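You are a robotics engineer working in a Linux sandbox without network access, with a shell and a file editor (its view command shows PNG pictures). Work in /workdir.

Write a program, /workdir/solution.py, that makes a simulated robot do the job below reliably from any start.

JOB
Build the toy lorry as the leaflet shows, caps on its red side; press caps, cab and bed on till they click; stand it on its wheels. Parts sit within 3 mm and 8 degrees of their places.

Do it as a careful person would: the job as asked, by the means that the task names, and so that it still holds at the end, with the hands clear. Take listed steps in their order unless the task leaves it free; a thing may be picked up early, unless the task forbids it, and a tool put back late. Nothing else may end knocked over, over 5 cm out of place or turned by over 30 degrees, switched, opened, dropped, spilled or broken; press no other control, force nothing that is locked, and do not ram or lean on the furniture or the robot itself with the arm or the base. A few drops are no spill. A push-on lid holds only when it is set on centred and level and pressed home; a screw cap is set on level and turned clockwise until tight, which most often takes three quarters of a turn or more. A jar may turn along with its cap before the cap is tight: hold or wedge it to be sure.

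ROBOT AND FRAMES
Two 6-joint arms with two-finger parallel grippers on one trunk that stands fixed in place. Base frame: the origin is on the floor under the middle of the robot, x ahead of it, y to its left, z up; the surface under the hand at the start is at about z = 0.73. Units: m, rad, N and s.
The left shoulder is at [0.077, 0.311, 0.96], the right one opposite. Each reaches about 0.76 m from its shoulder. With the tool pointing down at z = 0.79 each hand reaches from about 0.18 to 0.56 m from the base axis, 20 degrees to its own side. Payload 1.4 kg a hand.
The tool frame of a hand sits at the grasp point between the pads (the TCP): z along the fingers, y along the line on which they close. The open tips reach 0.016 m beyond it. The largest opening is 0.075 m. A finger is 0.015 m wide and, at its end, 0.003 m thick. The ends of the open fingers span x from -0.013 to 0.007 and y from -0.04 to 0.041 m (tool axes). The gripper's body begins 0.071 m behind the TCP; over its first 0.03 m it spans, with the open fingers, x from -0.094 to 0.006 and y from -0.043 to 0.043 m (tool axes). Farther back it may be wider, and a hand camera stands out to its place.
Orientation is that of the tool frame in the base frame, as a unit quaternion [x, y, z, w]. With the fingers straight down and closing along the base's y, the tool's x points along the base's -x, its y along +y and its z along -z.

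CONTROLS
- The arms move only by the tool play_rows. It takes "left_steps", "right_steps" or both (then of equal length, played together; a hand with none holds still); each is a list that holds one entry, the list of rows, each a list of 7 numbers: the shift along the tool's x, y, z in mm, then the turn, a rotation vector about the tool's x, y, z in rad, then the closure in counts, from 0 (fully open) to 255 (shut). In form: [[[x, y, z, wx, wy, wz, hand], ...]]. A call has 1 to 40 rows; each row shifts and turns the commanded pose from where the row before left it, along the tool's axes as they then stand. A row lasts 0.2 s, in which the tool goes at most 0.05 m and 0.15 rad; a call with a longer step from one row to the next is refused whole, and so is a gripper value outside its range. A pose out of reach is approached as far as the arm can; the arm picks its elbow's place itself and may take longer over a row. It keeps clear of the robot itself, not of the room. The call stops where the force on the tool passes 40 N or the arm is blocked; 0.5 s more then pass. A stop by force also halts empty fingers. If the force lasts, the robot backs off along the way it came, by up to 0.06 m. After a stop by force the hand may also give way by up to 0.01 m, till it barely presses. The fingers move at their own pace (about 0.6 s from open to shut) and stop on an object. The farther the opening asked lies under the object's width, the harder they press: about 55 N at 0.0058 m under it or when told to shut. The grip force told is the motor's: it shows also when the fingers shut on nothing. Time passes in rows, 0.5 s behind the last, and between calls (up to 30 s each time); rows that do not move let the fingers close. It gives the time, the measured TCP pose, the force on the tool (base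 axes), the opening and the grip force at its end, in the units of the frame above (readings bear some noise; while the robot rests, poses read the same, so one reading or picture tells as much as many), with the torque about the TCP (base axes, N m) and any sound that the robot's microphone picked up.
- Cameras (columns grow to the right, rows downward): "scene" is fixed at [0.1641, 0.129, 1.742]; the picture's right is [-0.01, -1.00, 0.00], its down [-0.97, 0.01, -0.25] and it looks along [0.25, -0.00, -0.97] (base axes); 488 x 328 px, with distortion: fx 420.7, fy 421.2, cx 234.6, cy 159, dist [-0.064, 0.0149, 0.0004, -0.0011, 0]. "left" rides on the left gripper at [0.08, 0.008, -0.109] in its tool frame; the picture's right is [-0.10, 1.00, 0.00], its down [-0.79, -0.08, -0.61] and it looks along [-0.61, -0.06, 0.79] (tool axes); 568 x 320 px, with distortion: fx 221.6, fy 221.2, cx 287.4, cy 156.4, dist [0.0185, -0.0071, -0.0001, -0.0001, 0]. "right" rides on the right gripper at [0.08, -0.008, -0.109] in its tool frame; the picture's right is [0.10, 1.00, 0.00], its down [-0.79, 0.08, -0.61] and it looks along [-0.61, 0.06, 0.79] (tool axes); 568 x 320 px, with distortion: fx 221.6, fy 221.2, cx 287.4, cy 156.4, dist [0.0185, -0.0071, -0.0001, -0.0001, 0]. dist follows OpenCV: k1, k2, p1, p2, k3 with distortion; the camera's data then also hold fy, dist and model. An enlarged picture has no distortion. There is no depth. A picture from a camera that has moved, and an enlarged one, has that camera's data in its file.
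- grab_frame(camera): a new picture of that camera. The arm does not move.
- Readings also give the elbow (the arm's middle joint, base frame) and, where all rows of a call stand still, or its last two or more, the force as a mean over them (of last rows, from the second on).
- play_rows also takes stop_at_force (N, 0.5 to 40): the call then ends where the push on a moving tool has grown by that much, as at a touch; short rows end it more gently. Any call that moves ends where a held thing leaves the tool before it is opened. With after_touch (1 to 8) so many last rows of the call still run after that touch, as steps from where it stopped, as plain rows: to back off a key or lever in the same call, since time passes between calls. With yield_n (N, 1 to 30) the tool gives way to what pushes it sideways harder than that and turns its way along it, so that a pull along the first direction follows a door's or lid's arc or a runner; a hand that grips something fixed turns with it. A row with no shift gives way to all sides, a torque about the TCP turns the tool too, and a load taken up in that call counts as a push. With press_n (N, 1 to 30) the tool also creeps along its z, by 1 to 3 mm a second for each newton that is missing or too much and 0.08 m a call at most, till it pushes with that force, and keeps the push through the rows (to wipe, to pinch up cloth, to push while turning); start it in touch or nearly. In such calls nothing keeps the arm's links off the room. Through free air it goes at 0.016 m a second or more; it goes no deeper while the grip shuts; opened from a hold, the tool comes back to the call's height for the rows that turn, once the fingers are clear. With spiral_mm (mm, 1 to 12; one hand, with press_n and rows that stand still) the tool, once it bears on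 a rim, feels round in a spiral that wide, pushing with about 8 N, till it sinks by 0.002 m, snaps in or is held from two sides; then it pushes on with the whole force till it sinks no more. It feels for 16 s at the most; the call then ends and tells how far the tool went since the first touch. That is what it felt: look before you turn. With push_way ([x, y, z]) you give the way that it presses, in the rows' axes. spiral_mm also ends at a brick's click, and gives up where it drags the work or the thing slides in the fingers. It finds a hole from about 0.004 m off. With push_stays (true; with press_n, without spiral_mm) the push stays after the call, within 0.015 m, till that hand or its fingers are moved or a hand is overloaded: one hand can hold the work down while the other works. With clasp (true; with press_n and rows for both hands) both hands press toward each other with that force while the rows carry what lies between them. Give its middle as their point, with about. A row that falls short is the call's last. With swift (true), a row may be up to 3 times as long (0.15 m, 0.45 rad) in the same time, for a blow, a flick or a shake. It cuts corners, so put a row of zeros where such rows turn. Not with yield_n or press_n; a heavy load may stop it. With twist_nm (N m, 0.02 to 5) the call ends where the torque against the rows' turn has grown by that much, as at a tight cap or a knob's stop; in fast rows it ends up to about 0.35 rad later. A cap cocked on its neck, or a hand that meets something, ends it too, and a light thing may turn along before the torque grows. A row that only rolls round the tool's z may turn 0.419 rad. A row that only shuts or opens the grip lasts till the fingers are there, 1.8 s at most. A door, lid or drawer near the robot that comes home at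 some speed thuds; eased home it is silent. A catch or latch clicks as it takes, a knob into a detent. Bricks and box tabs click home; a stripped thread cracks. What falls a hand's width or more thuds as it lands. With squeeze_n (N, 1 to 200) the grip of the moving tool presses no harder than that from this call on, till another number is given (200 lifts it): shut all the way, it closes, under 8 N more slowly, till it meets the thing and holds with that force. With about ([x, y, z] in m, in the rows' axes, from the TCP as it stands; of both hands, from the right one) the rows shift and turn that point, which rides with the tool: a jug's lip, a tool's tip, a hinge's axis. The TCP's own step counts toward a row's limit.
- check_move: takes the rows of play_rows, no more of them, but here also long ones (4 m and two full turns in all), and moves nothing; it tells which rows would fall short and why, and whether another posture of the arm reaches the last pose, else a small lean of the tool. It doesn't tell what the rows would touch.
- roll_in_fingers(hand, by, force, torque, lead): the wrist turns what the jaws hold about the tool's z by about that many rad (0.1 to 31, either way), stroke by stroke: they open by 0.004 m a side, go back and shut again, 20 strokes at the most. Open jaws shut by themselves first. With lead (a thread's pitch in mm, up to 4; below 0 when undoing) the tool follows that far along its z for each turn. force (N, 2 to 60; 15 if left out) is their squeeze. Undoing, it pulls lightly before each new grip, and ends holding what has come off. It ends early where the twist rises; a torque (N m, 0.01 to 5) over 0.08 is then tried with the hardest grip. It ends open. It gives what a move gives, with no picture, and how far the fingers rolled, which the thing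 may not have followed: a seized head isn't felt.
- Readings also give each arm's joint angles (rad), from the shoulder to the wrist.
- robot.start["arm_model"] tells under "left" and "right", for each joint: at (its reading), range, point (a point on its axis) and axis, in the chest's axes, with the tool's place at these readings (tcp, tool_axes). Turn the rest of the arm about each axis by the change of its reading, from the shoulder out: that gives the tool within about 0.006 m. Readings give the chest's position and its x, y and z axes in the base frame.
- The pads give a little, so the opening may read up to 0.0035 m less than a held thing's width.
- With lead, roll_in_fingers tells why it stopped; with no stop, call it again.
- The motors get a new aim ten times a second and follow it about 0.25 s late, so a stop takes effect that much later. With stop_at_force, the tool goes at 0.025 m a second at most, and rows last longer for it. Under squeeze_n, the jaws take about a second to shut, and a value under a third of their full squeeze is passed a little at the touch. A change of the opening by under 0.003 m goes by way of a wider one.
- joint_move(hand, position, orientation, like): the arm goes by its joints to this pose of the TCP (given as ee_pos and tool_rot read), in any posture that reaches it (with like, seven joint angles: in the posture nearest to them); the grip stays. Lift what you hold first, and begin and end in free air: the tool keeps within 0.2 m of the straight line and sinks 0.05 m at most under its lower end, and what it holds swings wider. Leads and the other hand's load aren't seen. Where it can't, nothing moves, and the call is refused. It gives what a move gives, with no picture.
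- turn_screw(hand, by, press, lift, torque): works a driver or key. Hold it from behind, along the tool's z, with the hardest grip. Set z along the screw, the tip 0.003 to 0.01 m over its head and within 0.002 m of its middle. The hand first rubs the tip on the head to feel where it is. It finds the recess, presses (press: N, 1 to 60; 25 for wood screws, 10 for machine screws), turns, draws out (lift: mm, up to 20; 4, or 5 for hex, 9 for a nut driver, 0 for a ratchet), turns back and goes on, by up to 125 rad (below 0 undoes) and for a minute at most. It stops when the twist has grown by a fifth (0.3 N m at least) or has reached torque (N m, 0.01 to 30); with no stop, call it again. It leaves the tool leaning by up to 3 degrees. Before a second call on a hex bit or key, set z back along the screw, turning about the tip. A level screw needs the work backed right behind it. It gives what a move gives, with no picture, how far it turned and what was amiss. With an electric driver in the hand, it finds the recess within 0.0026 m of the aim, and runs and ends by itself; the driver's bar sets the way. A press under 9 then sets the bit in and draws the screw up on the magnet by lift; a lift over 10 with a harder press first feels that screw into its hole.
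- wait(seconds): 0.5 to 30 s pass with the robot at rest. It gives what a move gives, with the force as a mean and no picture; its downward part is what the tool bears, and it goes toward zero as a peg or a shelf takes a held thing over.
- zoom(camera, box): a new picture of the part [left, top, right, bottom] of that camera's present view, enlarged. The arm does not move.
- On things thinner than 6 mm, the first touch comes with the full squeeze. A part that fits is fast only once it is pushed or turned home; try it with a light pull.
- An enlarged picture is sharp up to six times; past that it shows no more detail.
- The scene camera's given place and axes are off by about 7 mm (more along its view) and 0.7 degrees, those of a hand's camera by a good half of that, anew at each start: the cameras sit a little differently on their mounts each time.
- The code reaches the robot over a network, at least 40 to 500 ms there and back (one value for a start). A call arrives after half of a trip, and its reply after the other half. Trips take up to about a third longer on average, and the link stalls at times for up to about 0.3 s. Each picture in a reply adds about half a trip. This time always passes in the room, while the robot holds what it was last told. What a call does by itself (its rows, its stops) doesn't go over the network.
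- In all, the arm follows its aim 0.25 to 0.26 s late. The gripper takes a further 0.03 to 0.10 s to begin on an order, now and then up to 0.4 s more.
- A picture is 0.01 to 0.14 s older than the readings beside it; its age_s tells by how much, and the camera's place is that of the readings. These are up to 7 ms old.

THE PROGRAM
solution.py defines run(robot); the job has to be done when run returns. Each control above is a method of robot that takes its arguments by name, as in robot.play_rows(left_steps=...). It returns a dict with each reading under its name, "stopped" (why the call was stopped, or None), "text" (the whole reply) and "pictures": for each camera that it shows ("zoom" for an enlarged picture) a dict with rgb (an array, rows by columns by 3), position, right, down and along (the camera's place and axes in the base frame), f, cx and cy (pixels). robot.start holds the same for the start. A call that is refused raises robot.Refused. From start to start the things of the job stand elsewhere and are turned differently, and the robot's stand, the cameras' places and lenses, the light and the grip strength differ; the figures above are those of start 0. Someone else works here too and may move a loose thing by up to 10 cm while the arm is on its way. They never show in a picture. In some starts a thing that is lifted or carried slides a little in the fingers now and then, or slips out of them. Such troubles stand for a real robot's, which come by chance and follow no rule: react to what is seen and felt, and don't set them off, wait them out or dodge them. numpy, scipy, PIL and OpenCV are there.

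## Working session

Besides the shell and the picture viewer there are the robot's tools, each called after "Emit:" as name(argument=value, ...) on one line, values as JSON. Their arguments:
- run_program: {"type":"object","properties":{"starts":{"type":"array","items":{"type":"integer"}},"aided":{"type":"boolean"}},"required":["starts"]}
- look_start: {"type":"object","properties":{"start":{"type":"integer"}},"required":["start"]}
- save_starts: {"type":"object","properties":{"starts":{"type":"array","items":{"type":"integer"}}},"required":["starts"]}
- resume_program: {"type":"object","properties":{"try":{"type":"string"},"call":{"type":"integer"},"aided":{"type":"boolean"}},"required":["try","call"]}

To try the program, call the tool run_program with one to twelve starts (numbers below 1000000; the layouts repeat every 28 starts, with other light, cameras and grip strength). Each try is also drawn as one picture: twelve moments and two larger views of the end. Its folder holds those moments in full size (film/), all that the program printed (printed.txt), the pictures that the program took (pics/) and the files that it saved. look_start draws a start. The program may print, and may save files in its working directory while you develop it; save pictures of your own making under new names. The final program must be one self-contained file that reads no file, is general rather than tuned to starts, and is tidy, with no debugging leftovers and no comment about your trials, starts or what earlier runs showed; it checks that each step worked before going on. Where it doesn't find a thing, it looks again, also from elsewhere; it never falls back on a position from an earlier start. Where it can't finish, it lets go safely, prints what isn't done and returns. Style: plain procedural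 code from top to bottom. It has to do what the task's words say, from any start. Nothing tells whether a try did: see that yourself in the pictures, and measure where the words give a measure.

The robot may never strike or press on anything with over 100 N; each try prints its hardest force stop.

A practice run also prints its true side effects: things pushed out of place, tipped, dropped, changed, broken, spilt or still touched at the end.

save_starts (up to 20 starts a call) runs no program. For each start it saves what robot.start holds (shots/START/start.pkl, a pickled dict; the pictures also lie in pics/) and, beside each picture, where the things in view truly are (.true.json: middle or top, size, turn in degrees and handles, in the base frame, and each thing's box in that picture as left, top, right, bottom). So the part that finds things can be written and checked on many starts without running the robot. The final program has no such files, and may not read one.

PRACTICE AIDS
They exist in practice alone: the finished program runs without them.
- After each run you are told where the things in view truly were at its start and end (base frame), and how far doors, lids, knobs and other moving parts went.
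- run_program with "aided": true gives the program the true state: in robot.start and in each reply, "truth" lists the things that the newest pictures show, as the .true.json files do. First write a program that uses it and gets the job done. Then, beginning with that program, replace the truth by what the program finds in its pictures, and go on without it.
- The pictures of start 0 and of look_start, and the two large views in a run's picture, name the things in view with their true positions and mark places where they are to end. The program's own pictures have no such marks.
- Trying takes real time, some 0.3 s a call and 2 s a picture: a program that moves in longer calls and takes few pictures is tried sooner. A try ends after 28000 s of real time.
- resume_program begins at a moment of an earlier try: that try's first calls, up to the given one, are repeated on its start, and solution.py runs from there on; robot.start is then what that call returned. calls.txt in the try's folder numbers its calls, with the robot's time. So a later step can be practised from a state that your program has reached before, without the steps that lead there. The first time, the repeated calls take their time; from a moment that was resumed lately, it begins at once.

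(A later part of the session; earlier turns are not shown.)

```bash
cd /workdir && cat src/10_geometry.py src/20_shapes.py src/30_filter.py
```

```text
"""Builds the toy lorry on the two axles that stand in the jig, then stands it on its wheels.

The hand cameras find the parts by colour and measure them by fitting their outlines. A Kalman
filter joins these measurements and learns on the way how far each arm truly is from its readings.
"""
import functools
import itertools

import cv2
import numpy as np
from scipy.spatial import ConvexHull
from scipy.spatial.transform import Rotation

MM = 0.001
DEG = np.pi / 180
UP = np.array([0.0, 0.0, 1.0])
HANDS = ("left", "right")


class Record:
    """Named values."""

    def __init__(self, **values):
        self.__dict__.update(values)


class Setback(Exception):
    """An attempt at a step has failed."""


# ---------------------------------------------------------------- poses


def turn_x(a):
    c, s = np.cos(a), np.sin(a)
    return np.array([[1, 0, 0], [0, c, -s], [0, s, c]])


def turn_y(a):
    c, s = np.cos(a), np.sin(a)
    return np.array([[c, 0, s], [0, 1, 0], [-s, 0, c]])


def turn_z(a):
    c, s = np.cos(a), np.sin(a)
    return np.array([[c, -s, 0], [s, c, 0], [0, 0, 1]])


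def rotation(vector):
    return cv2.Rodrigues(np.array(vector, float))[0]


def rotation_vector(R):
    return Rotation.from_matrix(R).as_rotvec()


def pose(position=(0, 0, 0), R=np.eye(3)):
    T = np.eye(4)
    T[:3, :3], T[:3, 3] = R, position
    return T


def inverse(T):
    return pose(-T[:3, :3].T @ T[:3, 3], T[:3, :3].T)


def apply(T, points):
    return np.asarray(points) @ T[:3, :3].T + T[:3, 3]


def shifted(T, shift):
    return pose(T[:3, 3] + shift, T[:3, :3])


def nudged(T, step):
    """T after a shift and a turn about its own origin, both along the axes T is given in."""
    return pose(T[:3, 3] + step[:3], rotation(step[3:]) @ T[:3, :3])


def difference(A, B):
    """The step that nudges B to A."""
    return np.r_[A[:3, 3] - B[:3, 3], rotation_vector(A[:3, :3] @ B[:3, :3].T)]


def yaw_of(T):
    return np.arctan2(T[1, 0], T[0, 0])


def leaning(position, heading, lean):
    """A tool pose with the fingers down, leaning so that they point toward the heading."""
    return pose(position, turn_z(heading) @ turn_y(np.pi - lean))


def norm(v):
    return np.linalg.norm(v, axis=-1)


# ---------------------------------------------------------------- the arms

BASE = {"left": np.array([0.06, 0.3, 0.96]), "right": np.array([0.06, -0.3, 0.96])}
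OUTWARD = {"left": 1.0, "right": -1.0}
SHOULDER, UPPER_ARM, WRIST = 0.02, 0.264, 0.074
FOREARM, FOREARM_BEND = np.hypot(0.06, 0.245), np.arctan2(0.06, 0.245)
WRIST_TO_TCP = np.array([0.044, 0.0, 0.1663])
JOINT_LOW = np.array([-2.58, -1.535, 0.40, -1.535, -1.535, -2.059])
JOINT_HIGH = np.array([2.58, 2.059, 3.054, 1.535, 1.535, 2.059])


def arm_chain(hand, q):
    """Shoulder, elbow, forearm's end, wrist frame and tool pose for six joint angles."""
    swing, tilt = turn_z(q[0]), q[1] + q[2] + q[3]
    out = swing[:, 0]
    shoulder = BASE[hand] + SHOULDER * out
    elbow = shoulder + UPPER_ARM * (np.sin(q[1]) * out + np.cos(q[1]) * UP)
    slope = q[1] + q[2] - FOREARM_BEND
    end = elbow + FOREARM * (np.sin(slope) * out + np.cos(slope) * UP)
    wrist = pose(end + WRIST * (np.sin(tilt) * out + np.cos(tilt) * UP), swing @ turn_y(tilt))
    R = wrist[:3, :3] @ turn_x(q[4]) @ turn_z(q[5])
    return shoulder, elbow, end, wrist, pose(wrist[:3, 3] + R @ WRIST_TO_TCP, R)


def tool_pose(hand, q):
    return arm_chain(hand, q)[4]


def joint_angles(hand, T):
    """Joint angles for a tool pose, elbow up; a pose out of reach gives a straight elbow."""
    wrist = T[:3, 3] - T[:3, :3] @ WRIST_TO_TCP - BASE[hand]
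    swing = np.arctan2(wrist[1], wrist[0])
    R = turn_z(-swing) @ T[:3, :3]
    tilt = np.arctan2(R[0, 2], R[2, 2]) % (2 * np.pi)
    out = np.hypot(wrist[0], wrist[1]) - SHOULDER - WRIST * np.sin(tilt)
    up = wrist[2] - WRIST * np.cos(tilt)
    cosine = (out**2 + up**2 - UPPER_ARM**2 - FOREARM**2) / (2 * UPPER_ARM * FOREARM)
    bend = np.arccos(np.clip(cosine, -1, 1))
    lift = np.arctan2(out, up) - np.arctan2(FOREARM * np.sin(bend), UPPER_ARM + FOREARM * np.cos(bend))
    elbow = bend + FOREARM_BEND
    return np.array([swing, lift, elbow, tilt - lift - elbow,
                     -np.arcsin(np.clip(R[1, 2], -1, 1)), np.arctan2(R[1, 0], R[1, 1])])


def joint_room(q):
    """How far the nearest joint is from its end."""
    return min((q - JOINT_LOW).min(), (JOINT_HIGH - q).min())


def gravity_load(hand, q):
    """Rough torques of the arm's own weight on its joints, under which the joints flex."""
    shoulder, elbow, end, wrist, tool = arm_chain(hand, q)
    middle = wrist[:3, 3]
    masses = np.array([1.3, 1.0, 0.45, 1.0])
    centres = np.array([(shoulder + elbow) / 2, (elbow + end) / 2, (end + middle) / 2, middle + 0.05 * tool[:3, 2]])
    load = np.zeros(6)
    for joint, (origin, axis) in enumerate(zip((shoulder, elbow, end, middle), wrist[:3, [1, 1, 1, 0]].T)):
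        lever = masses[joint:] @ (centres[joint:] - origin)
        load[joint + 1] = 9.81 * (lever[0] * axis[1] - lever[1] * axis[0])
    return load


# ---------------------------------------------------------------- shapes
# Everything is made of convex shapes. A shape's tone says how it stands out from what is behind it.


def shape(points, tone=None, rounding=0.0, facing=None):
    """A convex shape given in mm; one with a facing is a flat mark seen from that side only."""
    points = np.array(points, float) * MM
    planes = None
    if facing is None:
        planes = np.unique(ConvexHull(points).equations.round(7), axis=0) - [0, 0, 0, rounding * MM]
    return Record(points=points, tone=tone, rounding=rounding * MM, facing=facing, planes=planes,
                           middle=(points.max(0) + points.min(0)) / 2, half=np.ptp(points, axis=0) / 2 + rounding * MM,
                           is_round=len(points) > 8)


def block(xs, ys, zs, tone=None, rounding=0.0, facing=None):
    spans = [(low + rounding, high - rounding) for low, high in (xs, ys, zs)]
    return shape(list(itertools.product(*spans)), tone, rounding, facing)


def ring(radius, z, x=0.0, corners=40):
    angles = np.arange(corners) * 2 * np.pi / corners
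    radius = radius * (1 + np.pi**2 / (3 * corners**2))
    return np.c_[x + radius * np.cos(angles), radius * np.sin(angles), np.full(corners, z)]


def drum(radius, low, high, tone=None, x=0.0, corners=40):
    return shape(np.r_[ring(radius, low, x, corners), ring(radius, high, x, corners)], tone)


def disc(radius, z, tone, x=0.0):
    return shape(ring(radius, z, x), tone, facing=UP)


TABLE_Z = 0.73
JIG_TOP, AXLE_LENGTH, AXLE_X = 20 * MM, 110 * MM, 55 * MM
CHASSIS_WIDTH, CHASSIS_DECK, AXLE_HEIGHT = 44 * MM, 18 * MM, 9 * MM
PEGS = (-63, -3, 35, 63)
PEG_LENGTH = 7 * MM
LEAFLET_SLOPE = 62 * DEG

SHAPES = {
    "table": [],
    "fingertips": [],
    "wheel": [drum(26, 0, 14, "dark"), disc(12.7, 14, "yellow")],
    "spacer": [drum(5.5, 0, 14, "dark", corners=24), disc(2.3, 13, "dark")],
    "cap": [shape(np.vstack([ring(6, 0, corners=24)] + [ring(3 + 3 * np.cos(a), 12 + 3 * np.sin(a), corners=24)
                                                      for a in np.linspace(0, np.pi / 2, 5)]), "red")],
    "chassis": [block((-85, 85), (-22, 22), (0, 18), "wood"),
                block((-42, 42), (-22, -22), (3, 15), "red", facing=(0, -1, 0))]
               + [drum(3, 18, 25, x=x, corners=8) for x in PEGS],
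    "cab": [block((-30, 30), (-23, 23), (0, 9), "blue"), block((-30, 8), (-23, 23), (9, 50), "blue", 2),
            block((8, 30), (-23, 23), (9, 27), "blue", 2)],
    "bed": [block((-50, 50), (-27, 27), (0, 28), "yellow")],
    "jig": [block((-85, 85), (-25, 25), (0, 20), "wood"), block((-106, 106), (-11, 11), (0, 6))],
    "stand": [block((-90, 162), (-450, 450), (810, 865)), drum(25, 865, 1700, x=-55, corners=8)],
    "axle": [shape(np.r_[ring(2, 0, corners=16), ring(2, 107, corners=16), ring(0.8, 110, corners=16)], "steel"),
             disc(6, 0, "light")],
    "leaflet": [block((-210, 210), (0, 300), (-150, 0)), block((-210, 210), (0, 300), (0, 0), "light", facing=UP)],
}
ROUND = ("wheel", "spacer", "cap", "axle")
HEIGHT = {"wheel": 14 * MM, "spacer": 14 * MM, "cap": 15 * MM, "chassis": 18 * MM, "cab": 50 * MM, "bed": 28 * MM,
          "jig": 20 * MM}
WIDTH = {"wheel": 52 * MM, "spacer": 11 * MM, "cap": 12 * MM, "chassis": 44 * MM, "cab": 46 * MM, "bed": 54 * MM,
         "jig": 50 * MM}
LENGTH = {**WIDTH, "chassis": 170 * MM, "cab": 60 * MM, "bed": 100 * MM, "jig": 170 * MM}
PARTS = {"wheel": 4, "cab": 1, "bed": 1, "chassis": 1, "cap": 2, "spacer": 4}

# A finger in slices along the tool's z: (z, x of its back, thickness), in mm. Its front is at x = 7.
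FINGER = [(16, -4.9, 2.8), (7, -9, 4), (-8, -24, 7), (-16, -32, 9), (-34, -54, 16), (-49, -89, 22), (-56, -110, 24),
          (-71, -110, 24)]
FULL_OPENING = 75 * MM


def finger_slab(slices, side, opening, tone=None):
    half = opening / MM / 2
    return shape([(x, side * y, z) for z, back, thick in slices for x in (7, back) for y in (half, half + thick)], tone)


def gripper_shapes(opening):
    """The fingers and the body behind them, as far as they hide things from the hand's camera."""
    return [block((-94, 8), (-45, 45), (-95, -68))] + [
        finger_slab(slices, side, opening) for side in (-1, 1) for slices in (FINGER[:3], FINGER[2:5], FINGER[4:])]


# ---------------------------------------------------------------- what is known: a Kalman filter
# Each arm has 24 unknowns: joint offsets, joint flex, a passing joint error and the camera's seat.
# Each thing has 6: its pose on its parent, which is another thing or a hand.

OFFSET, FLEX, PASSING, SEAT = (slice(6 * k, 6 * k + 6) for k in range(4))
PASSING_SPREAD = np.array([3.0, 3.0, 3.0, 3.5, 3.5, 3.5]) * 1e-3
PASSING_TRAVEL = np.array([0.01, 0.3, 0.3, 0.3, 0.05, 0.05])
ARM_SPREAD = np.r_[np.array([1.2, 2.5, 2.5, 2.5, 2.0, 2.0]) * DEG, np.array([0, 2, 3.5, 10, 10, 0]) * 1e-3,
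                   PASSING_SPREAD, np.array([3, 3, 7]) * MM, [0.35 * DEG] * 3]


def spread(shift, turn):
    """Six standard deviations from shifts in mm and turns in degrees."""
    return np.r_[np.broadcast_to(shift, 3) * MM, np.broadcast_to(turn, 3) * DEG]


def lying_spread(kind, T):
    """How little is known of a thing that rests somewhere near T on the table."""
    return spread((50, 50, 0.1), (0.1, 0.1, 0 if kind in ROUND and abs(T[2, 2]) > 0.9 else 15))


def cross_matrix(v):
    return np.array([[0, -v[2], v[1]], [v[2], 0, -v[0]], [-v[1], v[0], 0]])


def to_twist(origin, axes):
    """Maps a step about origin, along axes, to a twist of the base frame."""
    return np.block([[axes, cross_matrix(origin) @ axes], [np.zeros((3, 3)), axes]])


def start_filter(w):
    """The joint offsets may be large, but they leave the tool near its reading in a usual posture."""
    w.P = np.diag(np.r_[ARM_SPREAD, ARM_SPREAD]**2)
    for hand, arm in w.arms.items():
        usual = leaning((0.4, 0.15 * OUTWARD[hand], 0.85), 0, 0)
        J = np.linalg.solve(to_twist(usual[:3, 3], np.eye(3)), tool_twists(w, arm, joint_angles(hand, usual)))[:3]
        learn(w, J, np.eye(3) / (10 * MM)**2, np.zeros(3))


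def rows_of(w, thing):
    first = 48 + 6 * w.things.index(thing)
    return np.arange(first, first + 6)


def add_thing(w, kind, parent, T, deviations):
    thing = Record(kind=kind, parent=parent, T=T, spread=deviations, shapes=SHAPES[kind], seen=0, missed=0, direction=0)
    w.things.append(thing)
    w.P = np.pad(w.P, (0, 6))
    w.P[-6:, -6:] = np.diag(deviations**2)
    return thing


def drop_thing(w, thing):
    for child in children(w, thing):
        drop_thing(w, child)
    rows = rows_of(w, thing)
    w.P = np.delete(np.delete(w.P, rows, 0), rows, 1)
    w.things.remove(thing)


def children(w, parent):
    return [thing for thing in w.things if thing.parent is parent]


def family(w, thing):
    return [thing] + [member for child in children(w, thing) for member in family(w, child)]


def loose(w, kind):
    return [thing for thing in children(w, w.table) if thing.kind == kind]


def joint_error(arm, q):
    return arm.x[OFFSET] + arm.x[FLEX] * gravity_load(arm.hand, q) + arm.x[PASSING]


def true_joints(arm):
    return arm.q + joint_error(arm, arm.q)


def where(item):
    """The best estimate of a thing's or a tool's true pose."""
    if item is None:
        return np.eye(4)
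    if item.kind == "arm":
        return tool_pose(item.hand, true_joints(item))
    return where(item.parent) @ item.T


def reading_for(arm, true):
    """The joint readings at which the joints truly have these angles."""
    return true - joint_error(arm, true - arm.x[OFFSET])


def camera_pose(arm):
    return where(arm) @ arm.mount @ nudged(np.eye(4), arm.x[SEAT])


def tool_twists(w, arm, q):
    true = q + joint_error(arm, q)
    T = tool_pose(arm.hand, true)
    steps = [difference(tool_pose(arm.hand, true + 1e-5 * e), T) / 1e-5 for e in np.eye(6)]
    joints = to_twist(T[:3, 3], np.eye(3)) @ np.transpose(steps)
    J = np.zeros((6, len(w.P)))
    J[:, arm.rows[:18]] = np.hstack([joints, joints * gravity_load(arm.hand, q), joints])
    return J


def twists(w, item):
    """How a thing's or a tool's pose depends on the unknowns."""
    if item is None:
        return np.zeros((6, len(w.P)))
    if item.kind == "arm":
        return tool_twists(w, item, item.q)
    J = twists(w, item.parent)
    J[:, rows_of(w, item)] = to_twist(where(item)[:3, 3], where(item.parent)[:3, :3])
    return J


def camera_twists(w, arm):
    J, C = twists(w, arm), camera_pose(arm)
    J[:, arm.rows[SEAT]] = to_twist(C[:3, 3], C[:3, :3])
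    return J


def note_joints(w, arm, q):
    """Takes new joint readings; the passing error fades with the way gone."""
    way = abs(q - arm.q) + 0.01 * norm(q - arm.q)
    kept = np.exp(-np.maximum(way / PASSING_TRAVEL, norm(q - arm.q) / 0.6))
    rows = arm.rows[PASSING]
    arm.q = q
    arm.x[PASSING] *= kept
    w.P[rows] *= kept[:, None]
    w.P[:, rows] *= kept
    w.P[rows, rows] += (1 - kept**2) * PASSING_SPREAD**2


def loosen(w, thing, deviations):
    """The thing may have moved on its parent by about so much."""
    rows = rows_of(w, thing)
    w.P[rows, rows] += deviations**2


def seat(w, thing, parent, T, deviations):
    """The thing is known to sit on parent at T."""
    rows = rows_of(w, thing)
    w.P[rows], w.P[:, rows] = 0, 0
    thing.parent, thing.T = parent, T
    loosen(w, thing, deviations)


def hand_over(w, thing, parent):
    """The thing stays where it is and from now on moves with parent."""
    T, frame, rows = where(thing), where(parent), rows_of(w, thing)
    A = np.eye(len(w.P))
    A[rows] = np.linalg.solve(to_twist(T[:3, 3], frame[:3, :3]), twists(w, thing) - twists(w, parent))
    w.P = A @ w.P @ A.T
    thing.parent, thing.T = parent, inverse(frame) @ T


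def learn(w, J, weight, pull):
    """Takes in a measurement of J times the unknowns, given as an information matrix and vector."""
    PJ = w.P @ J.T
    gain = PJ @ np.linalg.inv(np.eye(len(J)) + weight @ J @ PJ)
    step = gain @ pull
    w.P -= gain @ weight @ PJ.T
    w.P = (w.P + w.P.T) / 2
    for arm in w.arms.values():
        arm.x += step[arm.rows]
    for thing, own in zip(w.things, step[48:].reshape(-1, 6)):
        thing.T = nudged(thing.T, own)
```

```bash
cd /workdir && cat src/40_vision.py src/50_motion.py src/55_room.py
```

```text
# ---------------------------------------------------------------- measuring in pictures


def tone_of(tone, rgb):
    """A number that is higher on a shape of that tone than around it."""
    r, g, b = rgb[..., 0], rgb[..., 1], rgb[..., 2]
    if tone in ("dark", "light", "steel"):
        return (-0.5 if tone == "dark" else 0.5) * np.log((r + g + b) / 3 + 12)
    more, less = {"yellow": (g, b), "wood": (r, b), "red": (r, g), "blue": (b, r)}[tone]
    return (more - less) / (more + less + 20)


def pixels(view, points):
    return points[..., :2] / points[..., 2:] * view.f + view.centre


def rays(view, uv):
    uv = np.asarray(uv, float)
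    return np.concatenate([(uv - view.centre) / view.f, np.ones(uv.shape[:-1] + (1,))], -1)


def on_level(view, uv, z):
    """Where the sight lines through these pixels meet the level z, in the base frame."""
    C = camera_pose(view.arm)
    along = rays(view, uv) @ C[:3, :3].T
    return C[:3, 3] + along * (z - C[2, 3]) / np.minimum(along[..., 2:], -1e-3)


def in_view(view, uv, margin):
    return np.all((uv > margin) & (uv < np.array(view.rgb.shape[1::-1]) - 1 - margin), axis=-1)


def colours(view, uv):
    grid = uv.reshape(len(uv), -1, 2).astype(np.float32)
    return cv2.remap(view.rgb, grid, None, cv2.INTER_LINEAR, borderMode=cv2.BORDER_REPLICATE).reshape(*uv.shape[:-1], 3)


def solids_in_view(w, view, but):
    """The planes, in the camera's frame, of all that may hide the thing `but`."""
    to_camera = inverse(camera_pose(view.arm))
    bodies = [(where(t), t.shapes, 0.3 * MM) for t in w.things if t is not but]
    if but.kind != "fingertips":
        bodies.append((where(view.arm), gripper_shapes(view.opening), 0.6 * MM))
    return [s.planes @ inverse(to_camera @ T) - [0, 0, 0, margin]
            for T, shapes, margin in bodies for s in shapes if s.planes is not None]


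def crossed(points, planes, reach=0.993):
    """Which sight lines pass through the convex solid before reach times the way to the points."""
    slope = points @ planes[:, :3].T
    meet = -planes[:, 3] / np.where(abs(slope) < 1e-12, 1e-12, slope)
    enter = np.where(slope < 0, meet, 0).max(1, initial=0)
    return enter < np.where(slope >= 0, meet, reach).min(1, initial=reach)


def shape_outline(view, s, M):
    """Points on the outline of one shape at the pose M in the camera's frame, and outward normals in the picture."""
    corners = apply(M, s.points)
    if corners[:, 2].min() < 0.01:
        return None
    if s.facing is not None and M[:3, :3] @ s.facing @ corners.mean(0) > -0.15 * norm(corners.mean(0)):
        return None
    uv = pixels(view, corners)
    order = cv2.convexHull(uv.astype(np.float32), returnPoints=False).ravel()
    ahead = np.roll(order, -1)
    side = uv[ahead] - uv[order]
    ends = np.cumsum(norm(side))
    if s.facing is not None and ends[-1] < 30:
        return None
    count = int(np.clip(ends[-1] / 4, 12, 240))
    along = (np.arange(count) + 0.5) * ends[-1] / count
    k = np.searchsorted(ends, along)
    share = (1 - (ends[k] - along) / norm(side[k]))[:, None]
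    near, far = corners[order[k]], corners[ahead[k]]
    share = share * near[:, 2:] / (share * near[:, 2:] + (1 - share) * far[:, 2:])
    points = near + share * (far - near)
    normals = side[k][:, ::-1] * [1, -1] / norm(side[k])[:, None]
    outward = np.c_[normals, -np.sum(normals * points[:, :2], 1) / points[:, 2]]
    return points + s.rounding * outward / norm(outward)[:, None], normals


def outline(view, thing, M, solids):
    """The visible outline: points, normals and which shape each belongs to; and the share that is visible."""
    found, total = [], 0
    own = [(s, s.planes @ inverse(M)) for s in thing.shapes if s.planes is not None]
    for number, s in enumerate(thing.shapes):
        drawn = s.tone and shape_outline(view, s, M)
        if not drawn:
            continue
        points, normals = drawn
        beside = [rays(view, pixels(view, points) + k * normals) * points[:, 2:] for k in (-2, 2)]
        keep = np.ones(len(points), bool)
        for other, planes in own:
            if other is not s and s.facing is None:
                keep &= ~crossed(beside[1], planes, 9)
        total += keep.sum()
        keep &= in_view(view, pixels(view, points), 4)
        for planes in solids:
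            keep &= ~crossed(beside[1], planes) & ~crossed(beside[0], planes, 0.97)
        found.append((points[keep], normals[keep], np.full(keep.sum(), number)))
    if not found:
        return np.zeros((0, 3)), np.zeros((0, 2)), np.zeros(0, int), 0.0
    points, normals, numbers = (np.concatenate(part) for part in zip(*found))
    return points, normals, numbers, len(points) / max(total, 1)


def edge_profiles(view, thing, points, normals, numbers, reach):
    """Across each outline point, from -reach to reach pixels: how like its edge it looks, and the colour slope."""
    across = np.arange(-reach - 2, reach + 3)[:, None, None] * normals[:, None, None]
    along = np.array([-1.5, 0, 1.5])[:, None] * (normals[:, ::-1] * [1, -1])[:, None, None]
    rgb = colours(view, pixels(view, points)[:, None, None] + across + along).mean(2)
    score = np.zeros((len(points), 2 * reach + 1))
    for number in np.unique(numbers):
        tone, own = thing.shapes[number].tone, numbers == number
        level = tone_of(tone, rgb[own])
        drop = (level[:, :-4] + 2 * level[:, 1:-3] - 2 * level[:, 3:-1] - level[:, 4:]) / 3
        score[own] = abs(drop) if tone == "steel" else drop
    slope = norm(rgb[:, 3:-1] - rgb[:, 1:-3])
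    return np.maximum(score, 0) / (abs(score) + 0.08), slope


def best_shift(score, normals, reach):
    """The shift in the picture that lays the most outline points on edges."""
    steps = np.arange(-reach, reach + 1)
    shifts = np.stack(np.meshgrid(steps, steps), -1).reshape(-1, 2)
    shifts = shifts[norm(shifts) <= reach]
    places = np.rint(shifts @ normals.T).astype(int) + reach
    total = score[np.arange(len(normals)), places].mean(1) * (1 - 0.15 * (norm(shifts) / reach)**2)
    return shifts[total.argmax()]


def nearest_edges(score, slope, expected, width):
    """For each outline point the offset of its edge, to a fraction of a pixel, and the edge's strength."""
    reach = score.shape[1] // 2
    offsets, rows = np.arange(-reach, reach + 1), np.arange(len(score))
    peak = (score * np.exp(-0.5 * ((offsets - expected[:, None]) / width)**2)).argmax(1)
    strength = score[rows, peak]
    peak = np.where(abs(offsets - offsets[peak, None]) <= 1, slope * (score + 0.1), -1)[:, 1:-1].argmax(1) + 1
    before, top, after = (slope[rows, peak + k] for k in (-1, 0, 1))
    fraction = 0.5 * (before - after) / np.minimum(before + after - 2 * top, -1e-6)
    return offsets[peak] + np.clip(fraction, -1, 1), strength


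def edge_equations(view, thing, M, points, normals, numbers):
    """How each edge offset changes with a step of M, and with a bias in the size of its shape."""
    along = np.c_[normals, -np.sum(normals * points[:, :2], 1) / points[:, 2]] * view.f / points[:, 2:]
    return np.hstack([along, np.cross(points - M[:3, 3], along), np.eye(len(thing.shapes))[numbers]])


def fit(w, view, thing, start=None, reach=None):
    """Fits a thing's outline to the picture, from its estimated pose or from start. None if it is hidden."""
    C = camera_pose(view.arm)
    expected = inverse(C) @ where(thing)
    M = expected if start is None else inverse(C) @ start
    J = np.linalg.solve(to_twist(where(thing)[:3, 3], C[:3, :3]), twists(w, thing) - camera_twists(w, view.arm))
    noise = spread(0.1 + 0.25 * norm(M[:3, 3]) / MM / view.f, 0.12)**2
    doubt = J @ w.P @ J.T + np.diag(noise)
    if reach is None:
        reach = 3 + 3 * view.f * np.sqrt(np.trace(doubt[:3, :3])) / norm(M[:3, 3])
    solids = solids_in_view(w, view, thing)
    prior = np.eye(6 + len(thing.shapes)) / 0.5**2
    prior[:6, :6] = np.linalg.inv(doubt)
    for width in (None, 4, 2.5, 1.5, 1.5):
        points, normals, numbers, share = outline(view, thing, M, solids)
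        if len(points) < 8:
            return None
        span = int(2 * width + 1 if width else np.clip(reach, 4, 45))
        score, slope = edge_profiles(view, thing, points, normals, numbers, span)
        guess = np.zeros(len(points)) if width else normals @ best_shift(score, normals, span)
        width = width or np.clip(span / 4, 2, 6)
        offsets, strength = nearest_edges(score, slope, guess, width)
        A = edge_equations(view, thing, M, points, normals, numbers)
        gone = np.r_[difference(M, expected), np.zeros(len(thing.shapes))]
        for _ in range(4):
            trust = strength**2 / (1 + ((offsets - guess) / (0.5 * width))**2)**2 / 0.45**2
            step = np.linalg.solve(A.T * trust @ A + prior, A.T @ (trust * offsets) - prior @ gone)
            guess = A @ step
        linear_about, M = M, nudged(M, step[:6])
    H, pull = A.T * trust @ A, A.T @ (trust * offsets)
    blend = H[:6, 6:] @ np.linalg.inv(H[6:, 6:] + prior[6:, 6:])
    weight = H[:6, :6] - blend @ H[6:, :6]
    pull = pull[:6] - blend @ pull[6:] + weight @ difference(linear_about, expected)
    soften = np.linalg.inv(np.eye(6) + weight * noise)
    agree = (abs(offsets - guess) < 1.2) & (strength > 0.3)
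    moved = difference(M, expected)
    return Record(J=J, weight=soften @ weight, pull=soften @ pull, support=agree.mean(), share=share,
                           merit=2 * agree.sum() - len(agree), surprise=np.sqrt(moved @ prior[:6, :6] @ moved),
                           contrast=np.percentile(strength[numbers == numbers[0]], 25), pose=C @ M)


def accept(w, thing, found):
    learn(w, found.J, found.weight, found.pull)
    thing.seen, thing.missed = thing.seen + 1, 0


# ---------------------------------------------------------------- moving an arm
# The joints are soft: each trails its aim by its friction, so aims are set relative to the readings.

FRICTION_LAG = np.array([4, 11, 9, 7, 7, 7]) * 1e-3
LONGEST_LEAD = FRICTION_LAG + 0.03


def reading_pose(reply, hand):
    return pose(reply[hand + "_ee_pos"], Rotation.from_quat(reply[hand + "_tool_rot"]).as_matrix())


def take_readings(w, reply):
    for hand, arm in w.arms.items():
        note_joints(w, arm, joint_angles(hand, reading_pose(reply, hand)))
        arm.opening, arm.force = reply[hand + "_width"], np.array(reply[hand + "_contact_force"])


def play(w, arm, aims, **options):
    """Plays one row for each of these joint aims and gives the last reply."""
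    poses = [tool_pose(arm.hand, q) for q in [arm.aim] + list(aims)]
    steps = [inverse(a) @ b for a, b in zip(poses, poses[1:])]
    rows = [[*(step[:3, 3] / MM).tolist(), *rotation_vector(step[:3, :3]).tolist(), arm.closure] for step in steps]
    for first in range(0, len(rows), 40):
        reply = w.robot.play_rows(**{arm.hand + "_steps": [rows[first:first + 40]]}, **options)
        take_readings(w, reply)
        if reply["stopped"]:
            break
    arm.aim = arm.q if reply["stopped"] or "press_n" in options else aims[-1]
    return reply


def between(hand, a, b, stride):
    """Joint angles from after a up to b, so spaced that the tool goes at most stride from one to the next."""
    poses = [tool_pose(hand, q) for q in np.linspace(a, b, 7)]
    fastest = np.max([[norm(d[:3]), norm(d[3:])] for d in map(difference, poses[1:], poses)], 0)
    return list(np.linspace(a, b, 2 + int(6 * max(fastest / (stride, 0.13))))[1:])


def follow(w, arm, places, stride=40 * MM, **options):
    """Leads the joint readings through these places."""
    aims, last = [arm.aim], arm.q
    lead = np.clip(arm.aim - arm.q, -LONGEST_LEAD, LONGEST_LEAD)
    for place in places:
        way = np.where(abs(place - last) > 1e-3, np.sign(place - last), arm.way)
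        lead = lead + 0.7 * (way - arm.way) * FRICTION_LAG
        aims += between(arm.hand, aims[-1], place + lead, stride)
        arm.way, last = way, place
    return play(w, arm, aims[1:], **options)


def set_opening(w, arm, opening):
    arm.closure = int(np.clip(round(255 * (1 - opening / FULL_OPENING)), 0, 255))
    return play(w, arm, [arm.aim] * 2)


# ---------------------------------------------------------------- keeping clear of things
# The arm and its load are spheres (x, y, z, radius); all else is boxes with rounded upright edges.

PARKED = np.array([0.6, 0.0, 1.6, 1.3, 0.0, 0.0])
ROOM_TO_TRAVEL, ROOM_TO_WORK, ROOM_TO_TOUCH = 22 * MM, 12 * MM, 2.5 * MM


@functools.lru_cache(None)
def hand_spheres(opening_mm):
    depths, backs, thicknesses = np.array(FINGER[::-1]).T
    spheres = []
    for z in (14.6, 10, 5, 0, -6, -12, -19, -27, -36, -46, -58):
        back, r = np.interp(z, depths, backs), np.interp(z, depths, thicknesses) / 2
        spheres += [(x, side * (opening_mm / 2 + r), z, r) for side in (-1, 1)
                    for x in np.linspace(7 - r, back + r, 3 if z > 0 else 6)]
    spheres += [(x, y, -84, 15) for x in np.linspace(-82, -6, 6) for y in np.linspace(-32, 32, 5)]
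    spheres += [(-44, 0, z, 38) for z in (-115, -140)] + [(89, 0, -121, 29)]
    spheres += [(x, 0, -140 + 0.2 * x, 16) for x in (0, 20, 40, 60)]
    return np.array(spheres) * MM


def load_spheres(w, thing, T):
    """Points on a thing, and on all that sits on it, were it at the pose T."""
    spheres = []
    for member in family(w, thing):
        for s in member.shapes:
            grid = itertools.product(*[np.linspace(-h, h, 2 + int(h / (10 * MM))) for h in s.half])
            points = s.points[::1 + len(s.points) // 24] if s.is_round else s.middle + np.array(list(grid))
            spheres += list(apply(T @ inverse(where(thing)) @ where(member), points))
    return np.pad(spheres, ((0, 0), (0, 1)))


def tool_spheres(w, arm):
    loads = [load_spheres(w, thing, thing.T) for thing in children(w, arm)]
    return np.vstack([hand_spheres(round(arm.opening / MM))] + loads)


def arm_spheres(hand, q, on_tool):
    shoulder, elbow, end, wrist, tool = arm_chain(hand, q)
    links = np.r_[np.linspace(elbow, end, 6), [wrist[:3, 3], (shoulder + elbow) / 2]]
    return np.r_[np.c_[links, np.full(len(links), 48 * MM)], np.c_[apply(tool, on_tool[:, :3]), on_tool[:, 3]]]


def obstacles(w, arm, room, near=(), without=()):
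    """All that the arm can hit and the room to leave around it; the things in `near` need hardly any."""
    skipped = [member for thing in children(w, arm) + list(without) for member in family(w, thing)]
    near = [member for thing in near for member in family(w, thing)]
    boxes = [(pose((0, 0, TABLE_Z - 1)), (2, 2, 1), 0, ROOM_TO_TOUCH if near else room)]
    for thing in w.things:
        needed = ROOM_TO_TOUCH if thing in near else room + (15 * MM if thing.kind == "leaflet" else 0)
        boxes += [(where(thing) @ pose(s.middle), s.half, s.half[0] * s.is_round, needed)
                  for s in thing.shapes if s.planes is not None and thing not in skipped]
    for other in w.arms.values():
        if other is not arm:
            bulk = np.array([(-44, 0, -80, 85), (0, 0, -10, 45), (80, 0, -121, 35)]) * MM
            boxes += [(pose(s[:3]), s[[3, 3, 3]], s[3], room) for s in arm_spheres(other.hand, true_joints(other), bulk)]
    poses, halves, corners, rooms = (np.array(column, float) for column in zip(*boxes))
    return Record(poses=poses, halves=halves[:, None], corners=corners[:, None], rooms=rooms)


def freedom(scene, spheres):
    """For each obstacle, the gap to the nearest sphere as a share of the room it should have."""
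    out = abs((spheres[:, :3] - scene.poses[:, None, :3, 3]) @ scene.poses[:, :3, :3]) - scene.halves
    x, y, z = out[..., 0] + scene.corners, out[..., 1] + scene.corners, out[..., 2]
    side = np.hypot(np.maximum(x, 0), np.maximum(y, 0)) + np.minimum(np.maximum(x, y), 0) - scene.corners
    gaps = np.hypot(np.maximum(side, 0), np.maximum(z, 0)) + np.minimum(np.maximum(side, z), 0)
    return (gaps - spheres[:, 3]).min(1) / scene.rooms


def ways_out(hand, q):
    """Lists of joint angles that lead from q up into free air."""
    T = tool_pose(hand, q)
    inward = -turn_z(q[0])[:, 0]
    steps = [0.05 * UP, 0.1 * UP, 0.06 * UP + 0.05 * inward, -0.06 * T[:3, 2], 0.12 * UP + 0.1 * inward]
    raised = [np.clip(joint_angles(hand, shifted(T, step)), JOINT_LOW + 0.04, JOINT_HIGH - 0.04) for step in steps]
    tucked = np.r_[q[0], PARKED[1:3], np.clip(q[1:4].sum() - PARKED[1:3].sum(), -1.3, 1.3), q[4:]]
    return [[]] + [[r] for r in raised] + [[r, tucked] for r in raised[:4]]


def travel(w, arm, goal):
    """Takes the arm through free air to these true joint angles, by the shortest route that leaves room."""
    scene, on_tool, start = obstacles(w, arm, ROOM_TO_TRAVEL), tool_spheres(w, arm), true_joints(arm)
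    ends = [(arm_spheres(arm.hand, q, on_tool[:1])[-1, :3], freedom(scene, arm_spheres(arm.hand, q, on_tool)))
            for q in (start, goal)]

    @functools.lru_cache(None)
    def lack(a, b):
        worst = 0
        for q in between(arm.hand, np.array(a), np.array(b), 20 * MM):
            spheres = arm_spheres(arm.hand, q, on_tool)
            wanted = np.min([free - 0.1 + norm(spheres[8, :3] - place) / 0.2 for place, free in ends], 0)
            worst = max(worst, (np.minimum(wanted, 1) - freedom(scene, spheres)).max())
            if worst > 0.7:
                return np.inf
        return worst

    routes = [[start] + out + back[::-1] + [goal]
              for out in ways_out(arm.hand, start) for back in ways_out(arm.hand, goal)]
    _, route = cheapest([(norm(np.diff(route, axis=0)).sum(), route) for route in routes],
                        lambda route: 20 * max(lack(tuple(a), tuple(b)) for a, b in zip(route, route[1:])))
    if route is None:
        raise Setback(f"the {arm.hand} arm finds no free way")
    follow(w, arm, [reading_for(arm, q) for q in route[1:]])


def cheapest(options, further):
    """The lowest total cost and its item, among (cost, item) pairs whose further cost takes time to work out."""
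    best = (np.inf, None)
    for cost, item in sorted(options, key=lambda option: option[0]):
        if cost >= best[0]:
            break
        cost += further(item)
        if cost < best[0]:
            best = (cost, item)
    return best


def park(w, arm):
    goal = PARKED * [OUTWARD[arm.hand], 1, 1, 1, 1, 1]
    if norm(true_joints(arm) - goal) > 0.2:
        travel(w, arm, goal)
```

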